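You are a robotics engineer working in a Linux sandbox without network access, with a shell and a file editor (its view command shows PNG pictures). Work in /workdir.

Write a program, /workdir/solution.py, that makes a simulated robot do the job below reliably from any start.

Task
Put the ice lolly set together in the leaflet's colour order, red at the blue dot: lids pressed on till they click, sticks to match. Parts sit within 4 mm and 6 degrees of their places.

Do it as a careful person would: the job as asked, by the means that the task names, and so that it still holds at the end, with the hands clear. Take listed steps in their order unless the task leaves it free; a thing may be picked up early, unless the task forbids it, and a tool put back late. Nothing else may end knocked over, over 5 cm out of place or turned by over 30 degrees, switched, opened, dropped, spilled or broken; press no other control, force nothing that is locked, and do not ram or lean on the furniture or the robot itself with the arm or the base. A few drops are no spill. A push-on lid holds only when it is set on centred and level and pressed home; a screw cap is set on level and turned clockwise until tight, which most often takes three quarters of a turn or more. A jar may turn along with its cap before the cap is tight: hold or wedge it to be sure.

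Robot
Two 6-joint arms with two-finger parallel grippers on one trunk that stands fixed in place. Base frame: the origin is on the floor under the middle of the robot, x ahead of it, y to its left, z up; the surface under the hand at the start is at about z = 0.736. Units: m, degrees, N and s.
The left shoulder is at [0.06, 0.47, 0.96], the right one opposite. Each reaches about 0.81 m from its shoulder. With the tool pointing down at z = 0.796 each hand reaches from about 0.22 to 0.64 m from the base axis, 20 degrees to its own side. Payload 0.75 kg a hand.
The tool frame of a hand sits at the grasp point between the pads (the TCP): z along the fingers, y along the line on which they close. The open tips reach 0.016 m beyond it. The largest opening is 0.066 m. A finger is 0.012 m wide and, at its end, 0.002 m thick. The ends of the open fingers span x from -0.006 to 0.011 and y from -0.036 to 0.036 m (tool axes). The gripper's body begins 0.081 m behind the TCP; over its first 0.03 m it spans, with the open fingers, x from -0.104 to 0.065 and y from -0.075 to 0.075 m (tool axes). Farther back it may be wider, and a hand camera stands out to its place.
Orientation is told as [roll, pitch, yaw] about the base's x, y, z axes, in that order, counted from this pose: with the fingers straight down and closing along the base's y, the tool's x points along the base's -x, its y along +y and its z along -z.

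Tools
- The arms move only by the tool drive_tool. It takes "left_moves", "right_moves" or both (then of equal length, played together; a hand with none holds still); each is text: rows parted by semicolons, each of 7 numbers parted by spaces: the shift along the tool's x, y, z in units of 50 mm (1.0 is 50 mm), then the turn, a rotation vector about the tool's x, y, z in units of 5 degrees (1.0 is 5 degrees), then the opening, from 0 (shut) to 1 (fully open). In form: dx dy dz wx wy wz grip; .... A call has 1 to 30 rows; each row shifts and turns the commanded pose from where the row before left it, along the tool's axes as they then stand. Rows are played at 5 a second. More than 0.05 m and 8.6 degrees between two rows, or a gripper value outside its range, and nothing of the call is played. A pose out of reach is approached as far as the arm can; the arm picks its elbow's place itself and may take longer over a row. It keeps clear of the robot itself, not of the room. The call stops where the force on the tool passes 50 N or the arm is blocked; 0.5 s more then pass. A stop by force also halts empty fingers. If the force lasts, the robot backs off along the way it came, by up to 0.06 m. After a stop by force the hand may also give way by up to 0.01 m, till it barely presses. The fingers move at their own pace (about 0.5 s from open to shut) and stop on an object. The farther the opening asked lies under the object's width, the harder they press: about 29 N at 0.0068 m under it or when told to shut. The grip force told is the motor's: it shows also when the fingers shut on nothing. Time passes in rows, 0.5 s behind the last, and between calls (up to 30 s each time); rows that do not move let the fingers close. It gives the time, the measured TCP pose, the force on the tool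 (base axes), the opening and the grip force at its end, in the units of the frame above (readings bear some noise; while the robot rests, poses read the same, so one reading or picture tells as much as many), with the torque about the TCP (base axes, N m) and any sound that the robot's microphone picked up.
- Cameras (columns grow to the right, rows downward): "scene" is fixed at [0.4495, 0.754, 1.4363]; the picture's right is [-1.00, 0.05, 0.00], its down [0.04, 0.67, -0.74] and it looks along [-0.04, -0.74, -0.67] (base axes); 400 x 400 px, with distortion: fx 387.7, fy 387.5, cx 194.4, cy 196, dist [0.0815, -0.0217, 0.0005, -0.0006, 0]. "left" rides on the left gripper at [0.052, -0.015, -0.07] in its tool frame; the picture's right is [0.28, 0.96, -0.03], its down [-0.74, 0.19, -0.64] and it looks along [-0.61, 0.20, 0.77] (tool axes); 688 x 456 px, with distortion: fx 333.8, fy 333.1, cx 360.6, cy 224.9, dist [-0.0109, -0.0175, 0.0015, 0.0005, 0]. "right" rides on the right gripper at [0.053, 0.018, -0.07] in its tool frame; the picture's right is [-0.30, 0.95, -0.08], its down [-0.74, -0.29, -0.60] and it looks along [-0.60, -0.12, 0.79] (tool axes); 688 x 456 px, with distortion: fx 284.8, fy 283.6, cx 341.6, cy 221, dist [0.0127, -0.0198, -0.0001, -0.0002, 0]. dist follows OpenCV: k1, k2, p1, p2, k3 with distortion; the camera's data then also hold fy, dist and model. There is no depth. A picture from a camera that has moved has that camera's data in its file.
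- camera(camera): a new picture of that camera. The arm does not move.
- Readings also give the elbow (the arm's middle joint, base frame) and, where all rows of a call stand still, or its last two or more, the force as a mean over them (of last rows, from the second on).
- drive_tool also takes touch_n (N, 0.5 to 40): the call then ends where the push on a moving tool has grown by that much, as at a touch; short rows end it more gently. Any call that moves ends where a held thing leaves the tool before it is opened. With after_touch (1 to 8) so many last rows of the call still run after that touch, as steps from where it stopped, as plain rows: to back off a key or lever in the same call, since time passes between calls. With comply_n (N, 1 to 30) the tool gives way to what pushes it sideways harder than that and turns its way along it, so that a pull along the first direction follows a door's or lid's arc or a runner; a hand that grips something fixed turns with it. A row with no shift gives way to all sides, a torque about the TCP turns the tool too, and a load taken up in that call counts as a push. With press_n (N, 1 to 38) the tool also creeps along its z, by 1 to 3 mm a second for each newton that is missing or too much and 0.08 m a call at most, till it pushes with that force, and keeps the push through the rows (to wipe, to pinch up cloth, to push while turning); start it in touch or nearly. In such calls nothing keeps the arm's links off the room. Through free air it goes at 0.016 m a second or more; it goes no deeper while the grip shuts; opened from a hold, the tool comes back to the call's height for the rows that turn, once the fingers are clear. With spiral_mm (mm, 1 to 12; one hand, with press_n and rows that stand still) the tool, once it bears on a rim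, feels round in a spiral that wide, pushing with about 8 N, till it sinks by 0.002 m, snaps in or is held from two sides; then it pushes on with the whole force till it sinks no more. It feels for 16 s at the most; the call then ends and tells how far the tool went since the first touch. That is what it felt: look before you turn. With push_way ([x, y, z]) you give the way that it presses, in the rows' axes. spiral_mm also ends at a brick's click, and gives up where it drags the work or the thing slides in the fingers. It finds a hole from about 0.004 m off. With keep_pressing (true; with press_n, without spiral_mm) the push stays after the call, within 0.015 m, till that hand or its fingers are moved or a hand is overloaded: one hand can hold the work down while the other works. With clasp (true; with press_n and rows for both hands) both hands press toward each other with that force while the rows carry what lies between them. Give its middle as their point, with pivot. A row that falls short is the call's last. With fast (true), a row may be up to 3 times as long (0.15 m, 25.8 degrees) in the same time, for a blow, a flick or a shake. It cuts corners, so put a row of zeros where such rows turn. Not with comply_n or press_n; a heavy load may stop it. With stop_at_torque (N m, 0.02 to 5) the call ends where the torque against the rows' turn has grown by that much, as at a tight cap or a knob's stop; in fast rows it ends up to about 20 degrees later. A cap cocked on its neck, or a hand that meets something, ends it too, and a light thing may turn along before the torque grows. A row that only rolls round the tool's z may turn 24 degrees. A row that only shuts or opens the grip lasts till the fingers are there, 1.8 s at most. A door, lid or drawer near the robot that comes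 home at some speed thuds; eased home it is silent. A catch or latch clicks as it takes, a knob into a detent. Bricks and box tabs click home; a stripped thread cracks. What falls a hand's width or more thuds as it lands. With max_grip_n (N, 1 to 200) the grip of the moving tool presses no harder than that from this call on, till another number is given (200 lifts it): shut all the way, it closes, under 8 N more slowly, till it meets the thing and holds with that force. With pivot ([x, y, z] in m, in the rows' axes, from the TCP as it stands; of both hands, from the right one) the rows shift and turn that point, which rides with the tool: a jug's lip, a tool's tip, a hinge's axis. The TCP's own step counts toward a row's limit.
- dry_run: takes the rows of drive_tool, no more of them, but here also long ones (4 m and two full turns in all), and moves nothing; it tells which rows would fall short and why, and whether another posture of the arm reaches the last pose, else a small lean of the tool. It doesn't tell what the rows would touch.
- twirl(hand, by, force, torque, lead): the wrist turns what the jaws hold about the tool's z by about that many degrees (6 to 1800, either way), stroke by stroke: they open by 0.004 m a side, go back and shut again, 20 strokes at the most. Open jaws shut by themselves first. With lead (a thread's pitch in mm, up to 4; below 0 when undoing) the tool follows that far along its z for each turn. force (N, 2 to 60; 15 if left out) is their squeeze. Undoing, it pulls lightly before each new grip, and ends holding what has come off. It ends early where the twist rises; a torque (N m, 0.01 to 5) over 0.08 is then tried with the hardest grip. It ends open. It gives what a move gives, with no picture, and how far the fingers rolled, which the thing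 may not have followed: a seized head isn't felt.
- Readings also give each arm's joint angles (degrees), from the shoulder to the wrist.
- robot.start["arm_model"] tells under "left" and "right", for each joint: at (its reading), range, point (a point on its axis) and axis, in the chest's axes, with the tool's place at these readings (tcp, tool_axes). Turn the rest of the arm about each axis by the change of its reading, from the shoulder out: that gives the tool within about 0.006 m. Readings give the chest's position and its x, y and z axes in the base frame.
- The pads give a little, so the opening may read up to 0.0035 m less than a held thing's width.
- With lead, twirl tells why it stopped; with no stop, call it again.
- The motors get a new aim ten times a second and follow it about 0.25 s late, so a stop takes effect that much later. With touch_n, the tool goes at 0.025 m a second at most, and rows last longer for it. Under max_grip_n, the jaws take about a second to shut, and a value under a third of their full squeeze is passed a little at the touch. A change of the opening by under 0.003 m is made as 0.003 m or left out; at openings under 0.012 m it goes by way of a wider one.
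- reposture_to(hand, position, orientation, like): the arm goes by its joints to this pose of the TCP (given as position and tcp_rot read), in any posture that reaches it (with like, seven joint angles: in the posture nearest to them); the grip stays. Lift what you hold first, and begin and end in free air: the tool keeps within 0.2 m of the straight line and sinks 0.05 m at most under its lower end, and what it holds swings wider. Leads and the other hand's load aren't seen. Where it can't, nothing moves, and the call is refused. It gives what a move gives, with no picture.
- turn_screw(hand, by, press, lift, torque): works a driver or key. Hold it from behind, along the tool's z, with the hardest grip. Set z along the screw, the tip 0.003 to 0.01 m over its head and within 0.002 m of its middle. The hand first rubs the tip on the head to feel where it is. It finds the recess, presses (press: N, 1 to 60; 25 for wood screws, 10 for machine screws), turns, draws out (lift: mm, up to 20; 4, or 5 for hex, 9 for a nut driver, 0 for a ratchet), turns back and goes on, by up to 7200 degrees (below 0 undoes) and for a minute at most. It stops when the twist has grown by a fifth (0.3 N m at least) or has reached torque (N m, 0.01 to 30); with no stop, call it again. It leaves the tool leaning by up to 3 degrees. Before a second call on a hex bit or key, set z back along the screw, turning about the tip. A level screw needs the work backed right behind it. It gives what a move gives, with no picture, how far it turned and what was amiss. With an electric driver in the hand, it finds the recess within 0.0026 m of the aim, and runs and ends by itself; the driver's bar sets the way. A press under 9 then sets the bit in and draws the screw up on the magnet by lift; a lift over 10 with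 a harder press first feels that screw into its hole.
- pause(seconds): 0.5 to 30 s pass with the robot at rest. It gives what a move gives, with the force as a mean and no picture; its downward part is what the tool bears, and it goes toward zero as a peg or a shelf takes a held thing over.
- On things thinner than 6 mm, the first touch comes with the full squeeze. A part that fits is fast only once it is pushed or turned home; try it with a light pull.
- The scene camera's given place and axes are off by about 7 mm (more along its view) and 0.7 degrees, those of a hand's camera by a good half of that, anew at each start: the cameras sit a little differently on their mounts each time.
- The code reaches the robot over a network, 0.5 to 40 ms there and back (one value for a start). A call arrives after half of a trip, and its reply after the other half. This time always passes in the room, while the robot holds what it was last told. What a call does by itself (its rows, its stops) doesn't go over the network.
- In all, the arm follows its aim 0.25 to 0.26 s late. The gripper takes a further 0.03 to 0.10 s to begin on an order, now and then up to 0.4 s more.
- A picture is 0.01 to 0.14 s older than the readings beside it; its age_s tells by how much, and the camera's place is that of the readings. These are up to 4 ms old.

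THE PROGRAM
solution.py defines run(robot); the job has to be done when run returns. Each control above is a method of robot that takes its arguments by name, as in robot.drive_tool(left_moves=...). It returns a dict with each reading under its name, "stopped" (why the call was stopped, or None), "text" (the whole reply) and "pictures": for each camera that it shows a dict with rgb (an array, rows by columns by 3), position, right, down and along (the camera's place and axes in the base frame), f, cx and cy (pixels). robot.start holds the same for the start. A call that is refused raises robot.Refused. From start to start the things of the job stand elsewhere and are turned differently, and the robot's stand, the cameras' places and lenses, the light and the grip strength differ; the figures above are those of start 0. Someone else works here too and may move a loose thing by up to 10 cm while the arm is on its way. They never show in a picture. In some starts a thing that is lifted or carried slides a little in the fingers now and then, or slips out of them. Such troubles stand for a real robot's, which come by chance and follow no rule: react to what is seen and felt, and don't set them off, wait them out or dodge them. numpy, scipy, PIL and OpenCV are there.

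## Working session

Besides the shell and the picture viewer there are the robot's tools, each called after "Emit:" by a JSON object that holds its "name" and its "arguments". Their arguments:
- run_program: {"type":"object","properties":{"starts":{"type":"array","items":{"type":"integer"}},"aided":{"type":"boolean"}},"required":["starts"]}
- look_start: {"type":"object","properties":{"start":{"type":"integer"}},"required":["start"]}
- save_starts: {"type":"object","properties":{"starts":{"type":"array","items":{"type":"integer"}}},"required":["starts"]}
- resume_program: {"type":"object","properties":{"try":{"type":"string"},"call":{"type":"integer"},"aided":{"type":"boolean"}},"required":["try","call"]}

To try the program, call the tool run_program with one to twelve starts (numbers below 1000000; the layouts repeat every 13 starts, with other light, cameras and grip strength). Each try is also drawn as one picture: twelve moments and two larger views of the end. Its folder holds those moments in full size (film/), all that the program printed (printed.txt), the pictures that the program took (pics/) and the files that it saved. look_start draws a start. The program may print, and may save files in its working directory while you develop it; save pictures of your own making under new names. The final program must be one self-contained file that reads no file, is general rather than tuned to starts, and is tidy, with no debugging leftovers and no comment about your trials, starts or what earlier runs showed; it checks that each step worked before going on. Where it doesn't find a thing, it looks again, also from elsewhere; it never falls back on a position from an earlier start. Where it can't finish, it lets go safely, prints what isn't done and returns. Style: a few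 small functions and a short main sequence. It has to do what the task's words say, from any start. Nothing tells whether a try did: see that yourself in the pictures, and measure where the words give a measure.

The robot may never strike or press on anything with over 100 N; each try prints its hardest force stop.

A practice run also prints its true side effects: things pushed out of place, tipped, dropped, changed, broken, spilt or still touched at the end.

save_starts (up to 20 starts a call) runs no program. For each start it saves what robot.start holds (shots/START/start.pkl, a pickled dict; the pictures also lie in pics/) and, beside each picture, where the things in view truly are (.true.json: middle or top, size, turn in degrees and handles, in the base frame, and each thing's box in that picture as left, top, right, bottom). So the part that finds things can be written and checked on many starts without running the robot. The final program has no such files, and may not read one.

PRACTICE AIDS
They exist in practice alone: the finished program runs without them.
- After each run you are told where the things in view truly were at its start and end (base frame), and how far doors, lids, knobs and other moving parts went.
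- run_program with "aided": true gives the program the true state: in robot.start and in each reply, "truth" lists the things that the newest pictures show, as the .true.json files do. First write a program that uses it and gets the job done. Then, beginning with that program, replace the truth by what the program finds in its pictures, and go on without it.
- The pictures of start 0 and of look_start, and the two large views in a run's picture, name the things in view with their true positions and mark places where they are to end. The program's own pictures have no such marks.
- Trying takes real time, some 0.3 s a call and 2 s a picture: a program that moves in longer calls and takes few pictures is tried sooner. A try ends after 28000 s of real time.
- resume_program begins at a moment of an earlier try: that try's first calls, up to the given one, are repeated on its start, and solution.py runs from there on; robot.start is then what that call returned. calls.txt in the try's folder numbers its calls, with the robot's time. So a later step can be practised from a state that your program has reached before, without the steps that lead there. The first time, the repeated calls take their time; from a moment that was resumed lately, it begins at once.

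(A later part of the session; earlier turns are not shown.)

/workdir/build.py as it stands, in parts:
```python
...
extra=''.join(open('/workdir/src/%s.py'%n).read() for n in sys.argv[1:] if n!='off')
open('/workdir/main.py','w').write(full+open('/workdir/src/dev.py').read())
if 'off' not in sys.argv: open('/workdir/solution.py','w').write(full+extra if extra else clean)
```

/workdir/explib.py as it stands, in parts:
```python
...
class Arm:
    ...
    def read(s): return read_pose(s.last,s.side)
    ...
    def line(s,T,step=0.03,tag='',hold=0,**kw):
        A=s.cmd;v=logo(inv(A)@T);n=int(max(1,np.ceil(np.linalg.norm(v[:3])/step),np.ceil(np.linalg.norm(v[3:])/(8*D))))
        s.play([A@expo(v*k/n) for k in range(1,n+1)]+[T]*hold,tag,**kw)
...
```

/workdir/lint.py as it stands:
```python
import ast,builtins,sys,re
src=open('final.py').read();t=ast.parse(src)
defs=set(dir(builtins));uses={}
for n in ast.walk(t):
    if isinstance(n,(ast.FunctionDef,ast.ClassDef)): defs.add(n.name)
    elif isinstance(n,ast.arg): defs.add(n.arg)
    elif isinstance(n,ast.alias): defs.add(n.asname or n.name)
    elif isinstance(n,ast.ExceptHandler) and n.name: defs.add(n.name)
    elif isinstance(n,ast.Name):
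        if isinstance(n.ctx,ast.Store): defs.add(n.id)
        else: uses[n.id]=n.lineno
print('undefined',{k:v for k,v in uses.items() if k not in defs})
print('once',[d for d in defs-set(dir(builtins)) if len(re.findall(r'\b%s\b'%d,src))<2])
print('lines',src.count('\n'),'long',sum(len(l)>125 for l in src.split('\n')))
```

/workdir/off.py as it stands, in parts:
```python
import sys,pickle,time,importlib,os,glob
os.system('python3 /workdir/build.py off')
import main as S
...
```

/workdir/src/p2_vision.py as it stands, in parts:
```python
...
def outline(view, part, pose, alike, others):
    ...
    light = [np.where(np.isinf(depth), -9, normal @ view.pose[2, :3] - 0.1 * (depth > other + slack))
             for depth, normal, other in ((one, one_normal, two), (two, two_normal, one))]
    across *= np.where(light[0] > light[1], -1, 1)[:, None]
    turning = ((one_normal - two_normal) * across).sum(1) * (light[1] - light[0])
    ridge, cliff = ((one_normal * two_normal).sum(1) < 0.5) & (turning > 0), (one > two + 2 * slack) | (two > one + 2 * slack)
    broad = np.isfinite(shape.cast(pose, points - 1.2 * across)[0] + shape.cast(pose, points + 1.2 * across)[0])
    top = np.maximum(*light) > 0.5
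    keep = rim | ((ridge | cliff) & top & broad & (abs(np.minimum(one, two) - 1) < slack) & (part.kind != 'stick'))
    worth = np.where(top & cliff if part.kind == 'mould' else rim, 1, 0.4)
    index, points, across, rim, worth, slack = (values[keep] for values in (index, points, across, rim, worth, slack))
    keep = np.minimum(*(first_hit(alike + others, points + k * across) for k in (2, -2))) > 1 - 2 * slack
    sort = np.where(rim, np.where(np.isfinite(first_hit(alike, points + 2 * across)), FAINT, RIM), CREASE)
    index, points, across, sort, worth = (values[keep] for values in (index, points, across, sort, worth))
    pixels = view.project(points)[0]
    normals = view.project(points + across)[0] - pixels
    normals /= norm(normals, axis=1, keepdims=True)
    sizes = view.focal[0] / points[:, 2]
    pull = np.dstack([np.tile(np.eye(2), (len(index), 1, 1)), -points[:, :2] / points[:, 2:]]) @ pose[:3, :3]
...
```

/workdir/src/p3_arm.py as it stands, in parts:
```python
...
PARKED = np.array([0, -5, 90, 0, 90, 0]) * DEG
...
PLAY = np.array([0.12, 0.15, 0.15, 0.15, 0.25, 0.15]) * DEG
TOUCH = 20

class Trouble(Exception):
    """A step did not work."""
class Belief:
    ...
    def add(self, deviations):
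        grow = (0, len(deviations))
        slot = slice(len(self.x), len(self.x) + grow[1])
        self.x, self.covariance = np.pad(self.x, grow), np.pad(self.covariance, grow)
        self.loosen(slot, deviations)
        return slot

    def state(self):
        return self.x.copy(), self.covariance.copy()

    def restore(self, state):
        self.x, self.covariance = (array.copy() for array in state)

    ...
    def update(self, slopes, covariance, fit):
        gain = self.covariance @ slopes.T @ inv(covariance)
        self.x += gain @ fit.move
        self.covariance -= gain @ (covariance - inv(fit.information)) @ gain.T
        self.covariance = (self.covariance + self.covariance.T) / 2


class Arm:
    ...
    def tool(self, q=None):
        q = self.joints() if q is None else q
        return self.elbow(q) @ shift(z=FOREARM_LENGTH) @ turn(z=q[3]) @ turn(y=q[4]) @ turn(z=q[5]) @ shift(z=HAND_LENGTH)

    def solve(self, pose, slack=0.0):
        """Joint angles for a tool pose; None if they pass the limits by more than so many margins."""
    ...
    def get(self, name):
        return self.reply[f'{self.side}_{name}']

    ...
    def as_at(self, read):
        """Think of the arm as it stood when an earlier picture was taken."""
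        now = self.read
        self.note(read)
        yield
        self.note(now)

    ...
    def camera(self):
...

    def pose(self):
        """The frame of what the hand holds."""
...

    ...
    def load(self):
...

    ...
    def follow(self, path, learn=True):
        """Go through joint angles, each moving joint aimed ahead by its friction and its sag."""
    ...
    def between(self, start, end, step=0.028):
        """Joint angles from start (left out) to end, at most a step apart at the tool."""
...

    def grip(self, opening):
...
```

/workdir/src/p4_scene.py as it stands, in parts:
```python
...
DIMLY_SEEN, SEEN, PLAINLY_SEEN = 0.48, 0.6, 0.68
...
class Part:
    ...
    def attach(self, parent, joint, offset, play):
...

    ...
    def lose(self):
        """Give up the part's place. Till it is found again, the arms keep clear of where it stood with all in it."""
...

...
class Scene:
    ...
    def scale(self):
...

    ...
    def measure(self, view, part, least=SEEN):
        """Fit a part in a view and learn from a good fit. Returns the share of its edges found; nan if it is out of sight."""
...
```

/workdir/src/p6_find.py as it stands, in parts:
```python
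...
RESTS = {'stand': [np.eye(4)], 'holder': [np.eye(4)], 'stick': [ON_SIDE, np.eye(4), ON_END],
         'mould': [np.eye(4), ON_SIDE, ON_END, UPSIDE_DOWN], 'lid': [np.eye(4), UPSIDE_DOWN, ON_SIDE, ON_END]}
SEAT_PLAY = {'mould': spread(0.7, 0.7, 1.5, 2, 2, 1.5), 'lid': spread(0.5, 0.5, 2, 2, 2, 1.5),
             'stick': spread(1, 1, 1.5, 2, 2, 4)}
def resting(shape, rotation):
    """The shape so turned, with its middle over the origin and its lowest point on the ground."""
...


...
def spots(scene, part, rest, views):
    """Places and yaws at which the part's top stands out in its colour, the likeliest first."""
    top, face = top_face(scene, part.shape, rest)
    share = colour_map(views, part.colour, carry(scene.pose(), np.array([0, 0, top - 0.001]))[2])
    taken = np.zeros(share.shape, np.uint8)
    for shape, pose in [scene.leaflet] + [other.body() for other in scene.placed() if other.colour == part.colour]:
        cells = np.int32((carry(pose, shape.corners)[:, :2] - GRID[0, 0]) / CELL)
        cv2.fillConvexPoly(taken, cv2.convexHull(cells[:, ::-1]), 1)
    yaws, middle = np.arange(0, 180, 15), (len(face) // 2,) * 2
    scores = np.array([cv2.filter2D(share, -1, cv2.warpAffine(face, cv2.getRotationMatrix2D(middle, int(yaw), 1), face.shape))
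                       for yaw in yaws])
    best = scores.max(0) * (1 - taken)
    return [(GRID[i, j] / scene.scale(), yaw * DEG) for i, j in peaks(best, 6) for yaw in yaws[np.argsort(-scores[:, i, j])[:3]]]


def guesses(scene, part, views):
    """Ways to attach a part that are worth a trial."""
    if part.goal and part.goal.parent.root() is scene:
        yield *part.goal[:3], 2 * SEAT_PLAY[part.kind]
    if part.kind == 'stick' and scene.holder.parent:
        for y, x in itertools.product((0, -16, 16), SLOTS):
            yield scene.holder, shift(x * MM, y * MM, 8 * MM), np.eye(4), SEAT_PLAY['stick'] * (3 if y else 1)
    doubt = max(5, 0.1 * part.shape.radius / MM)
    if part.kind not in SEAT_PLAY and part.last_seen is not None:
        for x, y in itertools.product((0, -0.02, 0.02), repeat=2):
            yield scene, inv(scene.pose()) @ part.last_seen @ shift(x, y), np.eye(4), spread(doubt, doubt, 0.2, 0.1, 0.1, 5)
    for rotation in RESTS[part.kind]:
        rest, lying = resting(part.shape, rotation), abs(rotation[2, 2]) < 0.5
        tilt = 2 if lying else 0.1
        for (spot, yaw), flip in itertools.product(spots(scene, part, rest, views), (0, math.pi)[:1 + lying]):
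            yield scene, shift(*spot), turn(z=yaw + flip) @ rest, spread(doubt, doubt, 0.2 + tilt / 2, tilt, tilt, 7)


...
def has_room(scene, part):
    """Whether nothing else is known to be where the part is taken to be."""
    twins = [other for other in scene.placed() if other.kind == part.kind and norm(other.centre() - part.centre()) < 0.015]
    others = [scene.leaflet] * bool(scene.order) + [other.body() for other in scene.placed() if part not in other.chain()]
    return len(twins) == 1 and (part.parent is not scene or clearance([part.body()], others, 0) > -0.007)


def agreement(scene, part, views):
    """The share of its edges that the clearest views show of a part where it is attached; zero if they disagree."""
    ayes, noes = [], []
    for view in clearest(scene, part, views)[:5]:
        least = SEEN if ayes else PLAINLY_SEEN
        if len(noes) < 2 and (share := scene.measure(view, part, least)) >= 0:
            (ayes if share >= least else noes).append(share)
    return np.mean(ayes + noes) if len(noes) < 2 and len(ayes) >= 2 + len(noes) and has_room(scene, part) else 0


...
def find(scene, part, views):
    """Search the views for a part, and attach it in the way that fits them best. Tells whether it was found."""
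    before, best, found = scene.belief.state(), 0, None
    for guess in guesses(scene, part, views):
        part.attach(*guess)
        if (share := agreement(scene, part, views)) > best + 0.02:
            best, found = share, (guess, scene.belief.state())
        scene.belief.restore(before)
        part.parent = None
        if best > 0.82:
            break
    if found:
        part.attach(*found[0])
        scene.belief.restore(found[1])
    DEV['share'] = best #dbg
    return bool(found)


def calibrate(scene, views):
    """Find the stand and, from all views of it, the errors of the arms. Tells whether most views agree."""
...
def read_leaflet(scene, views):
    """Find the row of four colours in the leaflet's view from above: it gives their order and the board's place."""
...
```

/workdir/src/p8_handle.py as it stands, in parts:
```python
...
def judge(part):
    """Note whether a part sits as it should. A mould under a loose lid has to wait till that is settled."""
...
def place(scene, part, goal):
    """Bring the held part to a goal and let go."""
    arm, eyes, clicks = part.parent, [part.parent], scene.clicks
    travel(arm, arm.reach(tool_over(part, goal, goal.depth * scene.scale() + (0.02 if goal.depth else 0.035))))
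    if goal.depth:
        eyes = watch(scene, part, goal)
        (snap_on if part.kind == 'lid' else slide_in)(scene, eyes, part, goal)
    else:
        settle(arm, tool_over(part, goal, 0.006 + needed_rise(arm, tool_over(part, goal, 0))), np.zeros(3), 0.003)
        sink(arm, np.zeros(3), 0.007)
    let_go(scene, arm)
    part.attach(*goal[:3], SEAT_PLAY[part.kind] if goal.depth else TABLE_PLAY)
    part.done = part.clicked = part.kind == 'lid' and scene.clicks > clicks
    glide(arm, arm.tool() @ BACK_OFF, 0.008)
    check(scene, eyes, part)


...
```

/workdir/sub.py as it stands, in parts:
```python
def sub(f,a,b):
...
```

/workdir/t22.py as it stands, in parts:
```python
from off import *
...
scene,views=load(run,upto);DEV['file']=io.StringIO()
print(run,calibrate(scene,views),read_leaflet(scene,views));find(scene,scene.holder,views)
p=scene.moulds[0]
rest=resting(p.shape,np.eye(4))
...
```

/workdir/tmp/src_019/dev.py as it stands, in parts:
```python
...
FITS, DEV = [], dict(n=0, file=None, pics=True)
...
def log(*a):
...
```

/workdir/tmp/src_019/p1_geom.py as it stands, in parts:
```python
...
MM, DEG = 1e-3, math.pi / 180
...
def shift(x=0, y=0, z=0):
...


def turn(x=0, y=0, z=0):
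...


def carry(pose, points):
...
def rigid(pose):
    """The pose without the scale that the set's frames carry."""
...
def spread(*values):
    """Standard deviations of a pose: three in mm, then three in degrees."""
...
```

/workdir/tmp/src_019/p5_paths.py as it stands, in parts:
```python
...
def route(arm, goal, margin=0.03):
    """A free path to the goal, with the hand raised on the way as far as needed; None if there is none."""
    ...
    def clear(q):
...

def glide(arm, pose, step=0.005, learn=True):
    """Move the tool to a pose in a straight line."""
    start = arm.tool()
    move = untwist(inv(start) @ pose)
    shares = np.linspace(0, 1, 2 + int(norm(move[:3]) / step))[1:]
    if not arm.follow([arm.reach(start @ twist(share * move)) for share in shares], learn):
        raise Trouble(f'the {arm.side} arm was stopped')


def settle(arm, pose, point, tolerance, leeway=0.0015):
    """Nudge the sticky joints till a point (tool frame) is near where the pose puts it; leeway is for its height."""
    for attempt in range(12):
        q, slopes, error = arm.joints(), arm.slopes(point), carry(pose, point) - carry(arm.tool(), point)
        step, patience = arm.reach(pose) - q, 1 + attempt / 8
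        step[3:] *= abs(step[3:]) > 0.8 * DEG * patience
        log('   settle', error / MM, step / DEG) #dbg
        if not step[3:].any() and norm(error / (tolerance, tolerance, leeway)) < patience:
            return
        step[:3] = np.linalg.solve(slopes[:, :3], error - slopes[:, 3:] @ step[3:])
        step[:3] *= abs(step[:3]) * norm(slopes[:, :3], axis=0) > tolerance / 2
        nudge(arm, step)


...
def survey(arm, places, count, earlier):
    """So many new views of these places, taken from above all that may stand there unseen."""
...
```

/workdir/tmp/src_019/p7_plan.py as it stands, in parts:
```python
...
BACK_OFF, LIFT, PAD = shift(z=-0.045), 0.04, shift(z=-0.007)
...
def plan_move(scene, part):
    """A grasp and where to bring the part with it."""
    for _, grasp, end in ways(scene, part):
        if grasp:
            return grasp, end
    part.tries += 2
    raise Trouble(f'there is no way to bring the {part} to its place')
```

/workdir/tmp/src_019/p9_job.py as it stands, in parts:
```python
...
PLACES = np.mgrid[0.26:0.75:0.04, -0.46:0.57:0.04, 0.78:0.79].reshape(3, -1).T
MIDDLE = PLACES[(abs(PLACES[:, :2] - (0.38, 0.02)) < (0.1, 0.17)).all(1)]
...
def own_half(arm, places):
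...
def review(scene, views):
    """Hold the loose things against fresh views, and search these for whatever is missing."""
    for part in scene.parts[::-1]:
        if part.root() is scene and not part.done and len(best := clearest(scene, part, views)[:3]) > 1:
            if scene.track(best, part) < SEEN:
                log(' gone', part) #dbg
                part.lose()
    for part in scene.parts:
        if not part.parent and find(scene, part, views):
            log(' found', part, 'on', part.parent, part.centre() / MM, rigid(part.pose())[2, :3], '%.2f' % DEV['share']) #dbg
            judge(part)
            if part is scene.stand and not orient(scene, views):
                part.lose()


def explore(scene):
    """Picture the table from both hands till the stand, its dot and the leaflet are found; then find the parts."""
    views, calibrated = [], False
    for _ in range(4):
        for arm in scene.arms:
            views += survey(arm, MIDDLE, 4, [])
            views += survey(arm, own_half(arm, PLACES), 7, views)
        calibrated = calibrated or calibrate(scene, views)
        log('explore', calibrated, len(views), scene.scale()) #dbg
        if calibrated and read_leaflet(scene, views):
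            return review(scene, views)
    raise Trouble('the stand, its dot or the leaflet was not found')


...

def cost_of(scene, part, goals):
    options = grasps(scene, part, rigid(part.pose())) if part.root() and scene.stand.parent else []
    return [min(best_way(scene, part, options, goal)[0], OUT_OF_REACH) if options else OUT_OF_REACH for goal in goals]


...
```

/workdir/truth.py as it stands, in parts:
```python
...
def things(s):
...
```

```bash
cd /workdir && cat > e1.py <<'E'
from sub import *
sub('p3_arm.py',"TOUCH = 20","TOUCH = 18")
sub('p6_find.py',"""    if part.kind not in SEAT_PLAY and part.last_seen is not None:
        for x, y in itertools.product((0, -0.02, 0.02), repeat=2):
            yield scene, inv(scene.pose()) @ part.last_seen @ shift(x, y), np.eye(4), spread(doubt, doubt, 0.2, 0.1, 0.1, 5)
""","""    if part.traces and part in (scene.stand, scene.holder):
        yield scene, inv(scene.pose()) @ part.last_seen, np.eye(4), spread(doubt, doubt, 0.2, 0.1, 0.1, 7)
""")
sub('p6_find.py',"[scene.leaflet] * bool(scene.order) +","[scene.leaflet] +")
sub('p6_find.py',"""        scene.belief.restore(found[1])
""","""        scene.belief.restore(found[1])
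        if part.traces and part in (scene.stand, scene.holder) and part.pose()[:, 0] @ part.last_seen[:, 0] < 0:
            part.offset = part.offset @ turn(z=math.pi)
""")
sub('p6_find.py',"""def guesses(""",'''def hunch(scene, part, views):
    """The place that looks most like a part which has not been found."""
    found = spots(scene, part, resting(part.shape, RESTS[part.kind][0]), views)
    return scene.pose() @ shift(*found[0][0]) if found else None


def guesses(''')
between('p9_job.py',"    for part in scene.parts:\n        if not part.parent and find","def cost_of",'''    for part in sorted(scene.parts, key=lambda part: part.kind == 'mould') * 2:
        if not part.parent and find(scene, part, views):
            log(' found', part, 'on', part.parent, part.centre() / MM, rigid(part.pose())[2, :3], '%.2f' % DEV['share']) #dbg
            judge(part)


def search(scene, part):
    """Look for a lost thing: round where it was last seen, all over the table, and where it most seems to be."""
    views, arms, centre = [], [arm for arm in scene.arms if not arm.load()], part.last_seen
    for radius in (0.12, 0.22, np.inf, 0.1):
        log('SEARCH', part, radius) #dbg
        near = PLACES if centre is None else PLACES[norm(PLACES[:, :2] - centre[:2, 3], axis=1) < radius]
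        for arm in arms:
            places = own_half(arm, near) if len(arms) > 1 else near
            views += survey(arm, places, (3 + len(places) // 40) * (len(places) > 3), views)
        if views:
            review(scene, views)
            centre = hunch(scene, part, views) if len(near) == len(PLACES) else centre
        if part.parent:
            return
    part.tries += 5
    raise Trouble(f'the {part} was not found')


def explore(scene):
    """Picture the table from both hands till the stand, its dot and the leaflet are found. Returns the views."""
    views, calibrated = [], False
    for _ in range(4):
        for arm in scene.arms:
            views += survey(arm, MIDDLE, 4, [])
            views += survey(arm, own_half(arm, PLACES), 7, views)
        calibrated = calibrated or calibrate(scene, views)
        log('explore', calibrated, len(views), scene.scale()) #dbg
        if calibrated and read_leaflet(scene, views):
            return views
    raise Trouble('the stand, its dot or the leaflet was not found')


def take_stock(scene):
    """Find all things before any is touched."""
    views = explore(scene)
    review(scene, views)
    for part in scene.parts:
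        if not part.parent:
            part.last_seen = hunch(scene, part, views)
            with contextlib.suppress(Trouble):
                search(scene, part)


''')
sub('p9_job.py',"        explore(scene)\n        assign","        take_stock(scene)\n        assign")
sub('p7_plan.py',"""    part.tries += 2
""","""    part.tries += 2
    if part.parent is scene:
        part.lose()
""")
sub('p5_paths.py',"""def glide(arm, pose, step=0.005, learn=True):
    \"\"\"Move the tool to a pose in a straight line.\"\"\"""","""def glide(arm, pose, step=0.005, learn=True):
    \"\"\"Move the tool to a pose in a straight line.\"\"\"""")
sub('p5_paths.py',"def settle(",'''def back_off(arm):
    """Draw the hand back along its fingers, as far as the arm allows."""
    poses = [arm.tool() @ shift(z=-length) for length in (0.045, 0.037, 0.03, 0.02)]
    glide(arm, next((pose for pose in poses if arm.solve(pose, 1) is not None), poses[-1]), 0.008)


def settle(''')
sub('p8_handle.py',"    glide(arm, arm.tool() @ BACK_OFF, 0.008)\n","    back_off(arm)\n")
import re
for f in ('src/dev.py','off.py'):
    s=open(f).read().replace('explore','take_stock');open(f,'w').write(s)
E
python3 e1.py; python3 - <<'E'
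import sys;sys.path.insert(0,'/workdir')
from truth import things
import math
for n in range(13):
    t=[t for t in things(n) if t['name']=='lolly stand'][0];a=math.radians(t['yaw']);print(n,t['centre'][:2],t['yaw'],round(t['centre'][0]+abs(.158*math.cos(a))+abs(.043*math.sin(a)),3),end='; ')
E
cat > t18.py <<'E'
from off import *
import resource
mem=lambda:resource.getrusage(0).ru_maxrss//1024
for run in sys.argv[1:]:
    run,_,upto=run.partition(':')
    upto=int(upto) if upto else int([l for l in open('runs/%s/log.txt'%run) if 'explore' in l][0].split()[0][1:])
    scene,views=load(run,upto);t=time.time();DEV['file']=io.StringIO()
    out=[run,calibrate(scene,views),read_leaflet(scene,views),DEV['file'].getvalue()[3:].strip()]
    review(scene,views);FITS.clear()
    out+=[l.split()[3][0]+l.split()[-1][2:] for l in DEV['file'].getvalue().split('\n') if 'found' in l]
    for p in scene.parts:
        if not p.parent: h=hunch(scene,p,views);out+=['MISS(%s)'%p,None if h is None else h[:2,3]]
        elif rigid(p.pose())[2,2]<.9: out+=['LYING(%s)'%p,p.centre()]
    print(*out,'| %d MB %.0f s'%(mem(),time.time()-t),flush=True)
E
nproc; python3 build.py off; sed -i "s/^os.system('python3 \/workdir\/build.py off')/os.environ.get('NB') or os.system('python3 \/workdir\/build.py off')/" off.py; ls -d runs/01[679]_* | xargs -n1 basename | grep -v 129 | NB=1 OMP_NUM_THREADS=1 OPENBLAS_NUM_THREADS=1 timeout 570 xargs -P 4 -n 2 python3 t18.py
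```

```text
0 [0.361, 0.069] -76.0 0.441; 1 [0.393, -0.069] -38.0 0.544; 2 [0.398, 0.048] -154.0 0.559; 3 [0.339, -0.087] 86.0 0.393; 4 [0.377, 0.064] -89.0 0.423; 5 [0.408, -0.062] 97.0 0.47; 6 [0.3, 0.089] -82.0 0.365; 7 [0.422, 0.107] -39.0 0.572; 8 [0.36, 0.057] -47.0 0.499; 9 [0.44, 0.054] 92.0 0.488; 10 [0.393, -0.071] -82.0 0.458; 11 [0.345, 0.155] -30.0 0.503; 12 [0.371, 0.028] -13.0 0.535; 2
016_start105 True True dot [0.00 1.74] h84 l95 l96 l94 l96 s95 s93 s00 s99 m85 m86 m88 m88 | 203 MB 18 s
017_start124 True True dot [0.00 2.22] h87 l95 l97 l93 l95 s92 s96 s00 s97 m84 m84 m85 m80 | 212 MB 41 s
017_start121 True True dot [0.00 2.42] h81 l95 l97 l95 l93 s90 s92 s99 s98 m82 m83 m87 m81 | 211 MB 44 s
016_start107 True True dot [1.91 0.00] h84 l99 l96 l94 l90 s82 s81 s99 s95 m88 m86 m82 m86 | 226 MB 37 s
017_start117 True True dot [0.00 2.72] h93 l98 l94 l98 l91 s88 s80 s97 s94 m88 m84 m86 m80 | 216 MB 66 s
017_start125 True True dot [0.00 1.05] h78 l96 l78 l92 l99 s97 s95 s98 s99 m89 m83 m87 m82 | 235 MB 34 s
017_start119 True True dot [0.00 2.26] h89 l96 l96 l95 l95 s99 s97 s97 s99 m84 m88 m84 m85 | 231 MB 24 s
017_start122 True True dot [2.75 0.00] h79 l97 l92 l96 l96 s94 s80 s99 s91 m83 m87 m86 m80 | 241 MB 67 s
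019_start134 True True dot [0.00 2.64] h90 l95 l96 l98 l88 s84 s90 s98 s97 m88 m84 m83 m81 | 214 MB 32 s
017_start126 True True dot [2.37 0.00] h80 l97 l88 l91 l95 s93 s97 s99 s98 m87 m85 m81 m80 | 215 MB 69 s
019_start138 True True dot [0.00 1.02] h84 l96 l90 l95 l89 s86 s93 s97 s96 m87 m87 m82 m83 | 220 MB 11 s
017_start127 True True dot [0.00 2.92] h86 l91 l89 l97 l93 s87 s96 s96 s97 m87 m85 m89 m89 | 226 MB 24 s
019_start145 True True dot [0.00 2.72] h84 l97 l95 l95 l97 s89 s88 s98 s96 m86 m83 m87 m86 | 204 MB 19 s
017_start128 True True dot [0.00 1.91] h83 l91 l90 l98 l95 s97 s86 s97 s96 m89 m75 m73 m74 | 217 MB 89 s
019_start151 True True dot [0.00 0.66] h76 l94 l96 l92 l96 s95 s85 s00 s97 m82 m81 m83 m81 | 216 MB 64 s
019_start147 True True dot [0.00 3.26] h85 l97 l95 l97 l91 s87 s97 s00 s00 m85 m83 m78 m76 | 222 MB 65 s
019_start141 True True dot [0.00 0.76] h93 l97 l86 l96 l98 s95 s99 s00 s94 m73 m70 MISS(white mould) [0.64 0.23] MISS(white mould) [0.64 0.23] | 206 MB 125 s
019_start132 True True dot [0.00 1.58] h78 l95 l95 l98 l97 s83 s83 s98 s99 m82 m81 m83 m81 | 233 MB 72 s
019_start142 True True dot [0.00 1.84] h75 l99 l96 l97 l91 s96 s97 s97 s97 m88 m83 m87 m90 | 231 MB 10 sTraceback (most recent call last):
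  File "/workdir/t18.py", line 7, in <module>
    scene,views=load(run,upto);t=time.time();DEV['file']=io.StringIO()
                ~~~~^^^^^^^^^^
  File "/workdir/off.py", line 18, in load
    L=getlog(path);scene=Scene(Stub(L['start']));views=[]
  File "/workdir/off.py", line 11, in getlog
    L=pickle.load(open(path+'/log.pkl','rb'));files=sorted(glob.glob(path+'/pics/*.png'),key=lambda f:int(os.path.basename(f).split('_')[0]));cams=[r for n,k,r in L['log'] if n=='camera']
                  ~~~~^^^^^^^^^^^^^^^^^^^^^^
FileNotFoundError: [Errno 2] No such file or directory: 'runs/016_start109/log.pkl'
```

```bash
cd /workdir && sed -i 's/find(scene,scene.holder,views)$/[find(scene,p,views) for p in scene.parts if p.colour!="white"]/' t22.py && sed -i 's/^p=scene.moulds\[0\]/p=scene.moulds[0];S.PLAINLY_SEEN=.55;S.SEEN=.5/' t22.py && python3 t22.py 019_start141 | tail -4
```

```text
[0.362, 0.354, 0.795] 22.0 0.8514857040593024 [360.13 355.77 796.06] [(30, np.float64(0.78)), (13, np.float64(0.86)), (43, np.float64(0.86)), (7, np.float64(0.91))]
[0.575, 0.265, 0.795] 86.0 0.7340151343457525 [573.94 268.18 796.68] [(27, np.float64(0.89)), (20, np.float64(0.88)), (40, np.float64(0.78)), (4, np.float64(0.38))]
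[0.66, 0.167, 0.795] -180.0 0.6854901962914662 [660.53 169.67 796.96] [(25, np.float64(0.69)), (15, np.float64(0.81)), (20, np.float64(0.55)), (34, None), (49, None)]
[0.643, 0.23, 0.795] -75.0 0.674916468538053 [641.92 232.58 797.13] [(15, np.float64(0.67)), (25, np.float64(0.77)), (20, np.float64(0.72)), (40, np.float64(0.54))]
```

View /workdir/tmp/m.png

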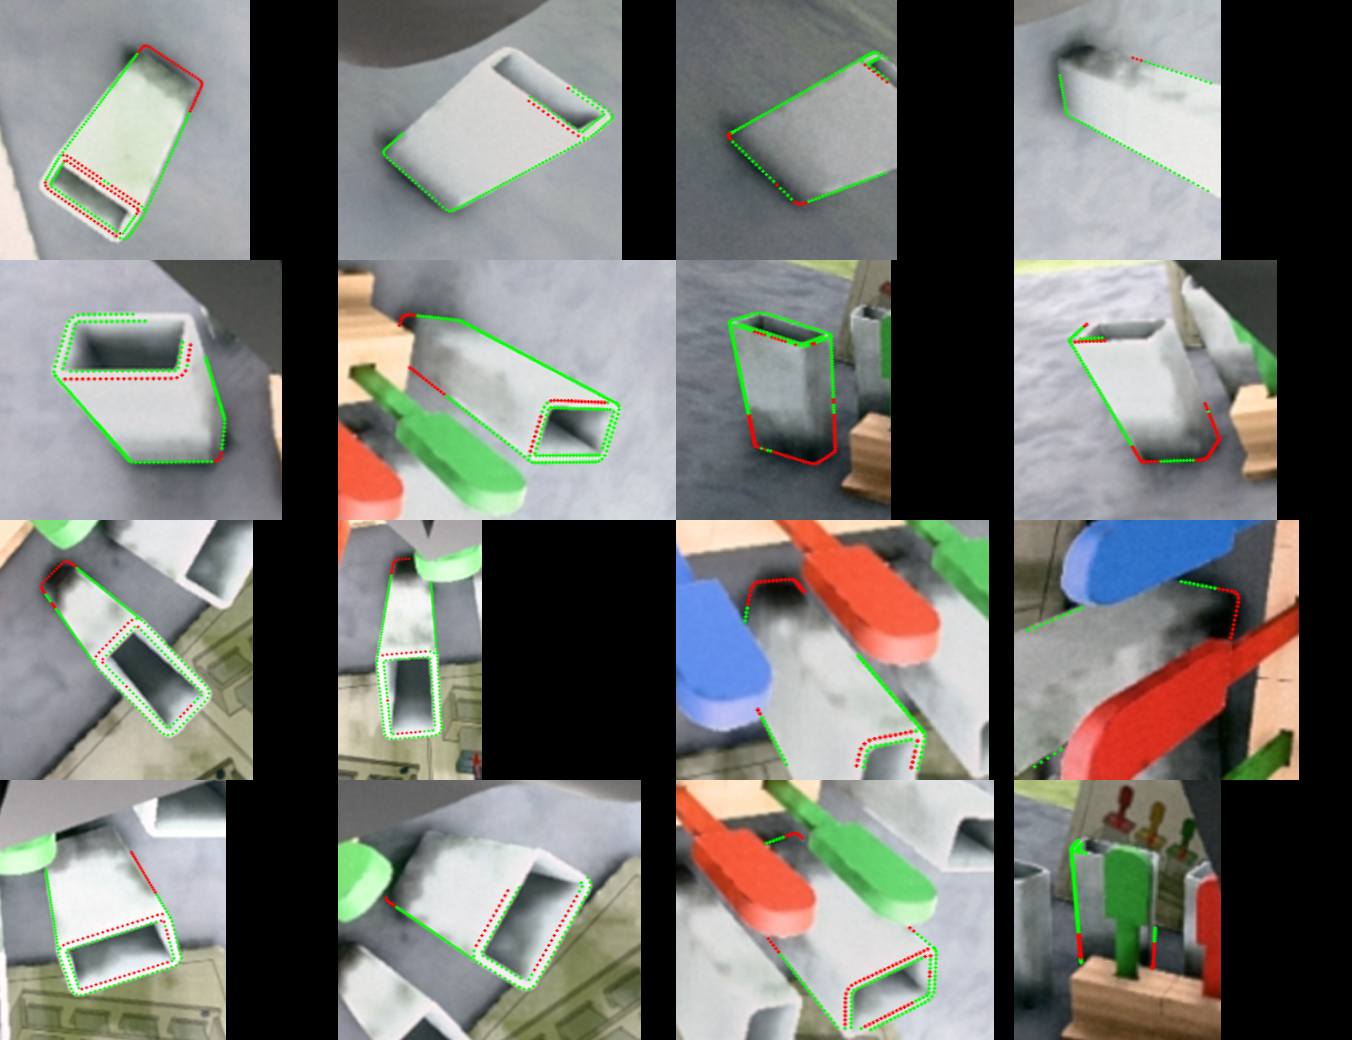

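```bash
cd /workdir && grep -n "worth" src/p2_vision.py | head; cat > e1.py <<'E'
from sub import *
sub('p2_vision.py',"""    worth = np.where(top & cliff if part.kind == 'mould' else rim, 1, 0.4)
""","""    shaded = carry(view.pose, points)[:, 2] < part.scene.pose()[2, 3] + 0.025
    worth = np.select([top & cliff, rim & ~shaded], [1, 0.45], 0.25) if part.kind == 'mould' else np.where(rim, 1, 0.4)
""")
sub('p6_find.py',"""        if len(noes) < 2 and (share := scene.measure(view, part, least)) >= 0:
            (ayes if share >= least else noes).append(share)
""","""        share = scene.measure(view, part, least) if len(noes) < 2 else np.nan
        ayes += [share] * int(share >= least)
        noes += [share] * int(share < SEEN)
""")
E
python3 e1.py; cat > t26.py <<'E'
from off import *
run=sys.argv[1];n=int(run.split('start')[1]);a,b=map(int,sys.argv[2:4])
upto=int([l for l in open('runs/%s/log.txt'%run) if 'explore' in l][0].split()[0][1:])
scene,views=load(run,b);first=[v for v in views if v.n<=upto];DEV['file']=sys.stdout
calibrate(scene,first),read_leaflet(scene,first);[find(scene,p,first) for p in scene.parts[1:] if p.colour!="white"]
views=[v for v in views if v.n>a]
for v in views:
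    with v.arm.as_at(v.read): v.pose=v.arm.camera()
p=scene.moulds[0]
for t in things(n%13):
    if 'mould' in t['name']:
        st=scene.belief.state()
        p.attach(scene,shift(*np.array(t['centre'][:2])/scene.scale()),turn(z=t['yaw']*DEG),spread(5,5,.3,.1,.1,7));FITS.clear()
        s=agreement(scene,p,views);print(t['centre'],t['yaw'],'%.2f'%s,p.centre()/MM,[(v.n,f and float(round(f.quality,2))) for v,_,f,m in FITS])
        scene.belief.restore(st)
p.parent=None
review(scene,views)
E
python3 t26.py 019_start141 0 61 & sleep 3; NB=1 python3 t26.py 019_start141 61 96; wait
```

```text
10:Edges = namedtuple('Edges', 'pixels normals motion lines sizes sort worth')
123:    worth = np.where(top & cliff if part.kind == 'mould' else rim, 1, 0.4)
124:    index, points, across, rim, worth, slack = (values[keep] for values in (index, points, across, rim, worth, slack))
127:    index, points, across, sort, worth = (values[keep] for values in (index, points, across, sort, worth))
134:    return Edges(pixels, normals, motion, shape.edge[index], sizes, sort, np.where(sort == FAINT, 0.25, worth))
169:    mean, cloud, weights = np.linalg.solve(root, move), np.eye(6), edges.worth[some]
202:    quality = np.average(trust * (abs(wanted - slopes @ move) < 1.2 * tolerance), weights=edges.worth)
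211:        if edges.worth[edges.sort != FAINT].sum() < 22:
#0  dot [0.00 0.76]
#0  dot [0.00 0.76]
[0.362, 0.354, 0.795] 22.0 0.89 [360.12 355.77 796.07] [(30, 0.85), (13, 0.9), (43, 0.9), (7, 0.9)]
[0.575, 0.265, 0.795] 86.0 0.78 [574.03 268.01 796.68] [(27, 0.92), (20, 0.91), (40, 0.84), (4, 0.46)]
[0.66, 0.167, 0.795] -180.0 0.77 [660.48 169.58 796.97] [(25, 0.78), (15, 0.88), (20, 0.65), (34, None), (49, None)]
[0.643, 0.23, 0.795] -75.0 0.79 [641.98 232.46 797.06] [(15, 0.73), (25, 0.84), (20, 0.79), (40, None)]
#0  found white mould on table [360.01 355.13 796.20] [0.00 0.00 1.00] 0.89
[0.362, 0.354, 0.795] 22.0 0.83 [360.33 354.64 796.26] [(67, 0.85), (75, 0.81)]
[0.575, 0.265, 0.795] 86.0 0.00 [573.55 265.96 796.85] [(65, 0.82), (73, 0.81), (85, 0.57), (93, 0.32)]
[0.66, 0.167, 0.795] -180.0 0.75 [660.27 169.51 796.88] [(77, 0.84), (71, 0.86), (85, 0.88), (93, 0.44), (73, None)]
[0.643, 0.23, 0.795] -75.0 0.00 [640.44 232.73 797.04] [(65, 0.88), (71, 0.76), (85, 0.34), (73, None)]
#0  found white mould on table [360.68 354.55 795.91] [0.00 0.00 1.00] 0.83
#0  found white mould on table [660.57 169.53 795.96] [0.00 0.00 1.00] 0.74
#0  found white mould on table [573.44 267.71 796.16] [ 0.00 -0.00  1.00] 0.78
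#0  found white mould on table [640.94 232.09 795.94] [-0.00 -0.00  1.00] 0.75
#0  found white mould on table [659.77 169.59 796.18] [ 0.00 -0.00  1.00] 0.76
#0  found white mould on table [574.66 266.52 795.81] [ 0.00 -0.00  1.00] 0.62
#0  found white mould on table [641.06 232.31 796.21] [ 0.00 -0.00  1.00] 0.74
```

```bash
cd /workdir
cat > src/exp_fault.py <<'E'
DEV.update(limit=5400, faults=set())
def chance(scene, name, p):
    if 'rng' not in DEV: DEV['rng'] = np.random.default_rng(int(scene.arms[0].first_picture['f'] * 100))
    if name in DEV['faults'] or DEV['rng'].random() > p: return False
    DEV['faults'].add(name); log('FAULT', name); return True
_travel, _press, _check = travel, press, check
def travel(arm, goal):
    part = arm.load()
    if part and part.tries == 1 and goal is not PARKED and (path := route(arm, goal)) and chance(arm.scene, 'drop ' + part.kind, .25):
        arm.follow(path[:1 + int(len(path) * DEV['rng'].uniform(0, .8))])
        arm.grip(arm.get('width') + .006); arm.grip(0)
        raise Trouble('INJECTED DROP')
    _travel(arm, goal)
def press(arm, point):
    if not (arm.load() and chance(arm.scene, 'nopress', .3)): _press(arm, point)
def check(scene, eyes, part):
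    _check(scene, eyes, part)
    if part.kind == 'lid' and part.done and chance(scene, 'reseat', .15): part.parent.done = False
E
cat build.py; python3 build.py dev exp_fault go && python3 lint.py
```

```text
import glob,sys,re
full=''.join(open(f).read() for f in sorted(glob.glob('/workdir/src/p*.py')))
clean=''.join(l for l in full.splitlines(True) if not l.rstrip().endswith('#dbg'))
open('/workdir/final.py','w').write(clean)
extra=''.join(open('/workdir/src/%s.py'%n).read() for n in sys.argv[1:] if n!='off')
open('/workdir/main.py','w').write(full+open('/workdir/src/dev.py').read())
if 'off' not in sys.argv: open('/workdir/solution.py','w').write(full+extra if extra else clean)
undefined {}
once ['run', '__str__']
lines 1613 long 12
```

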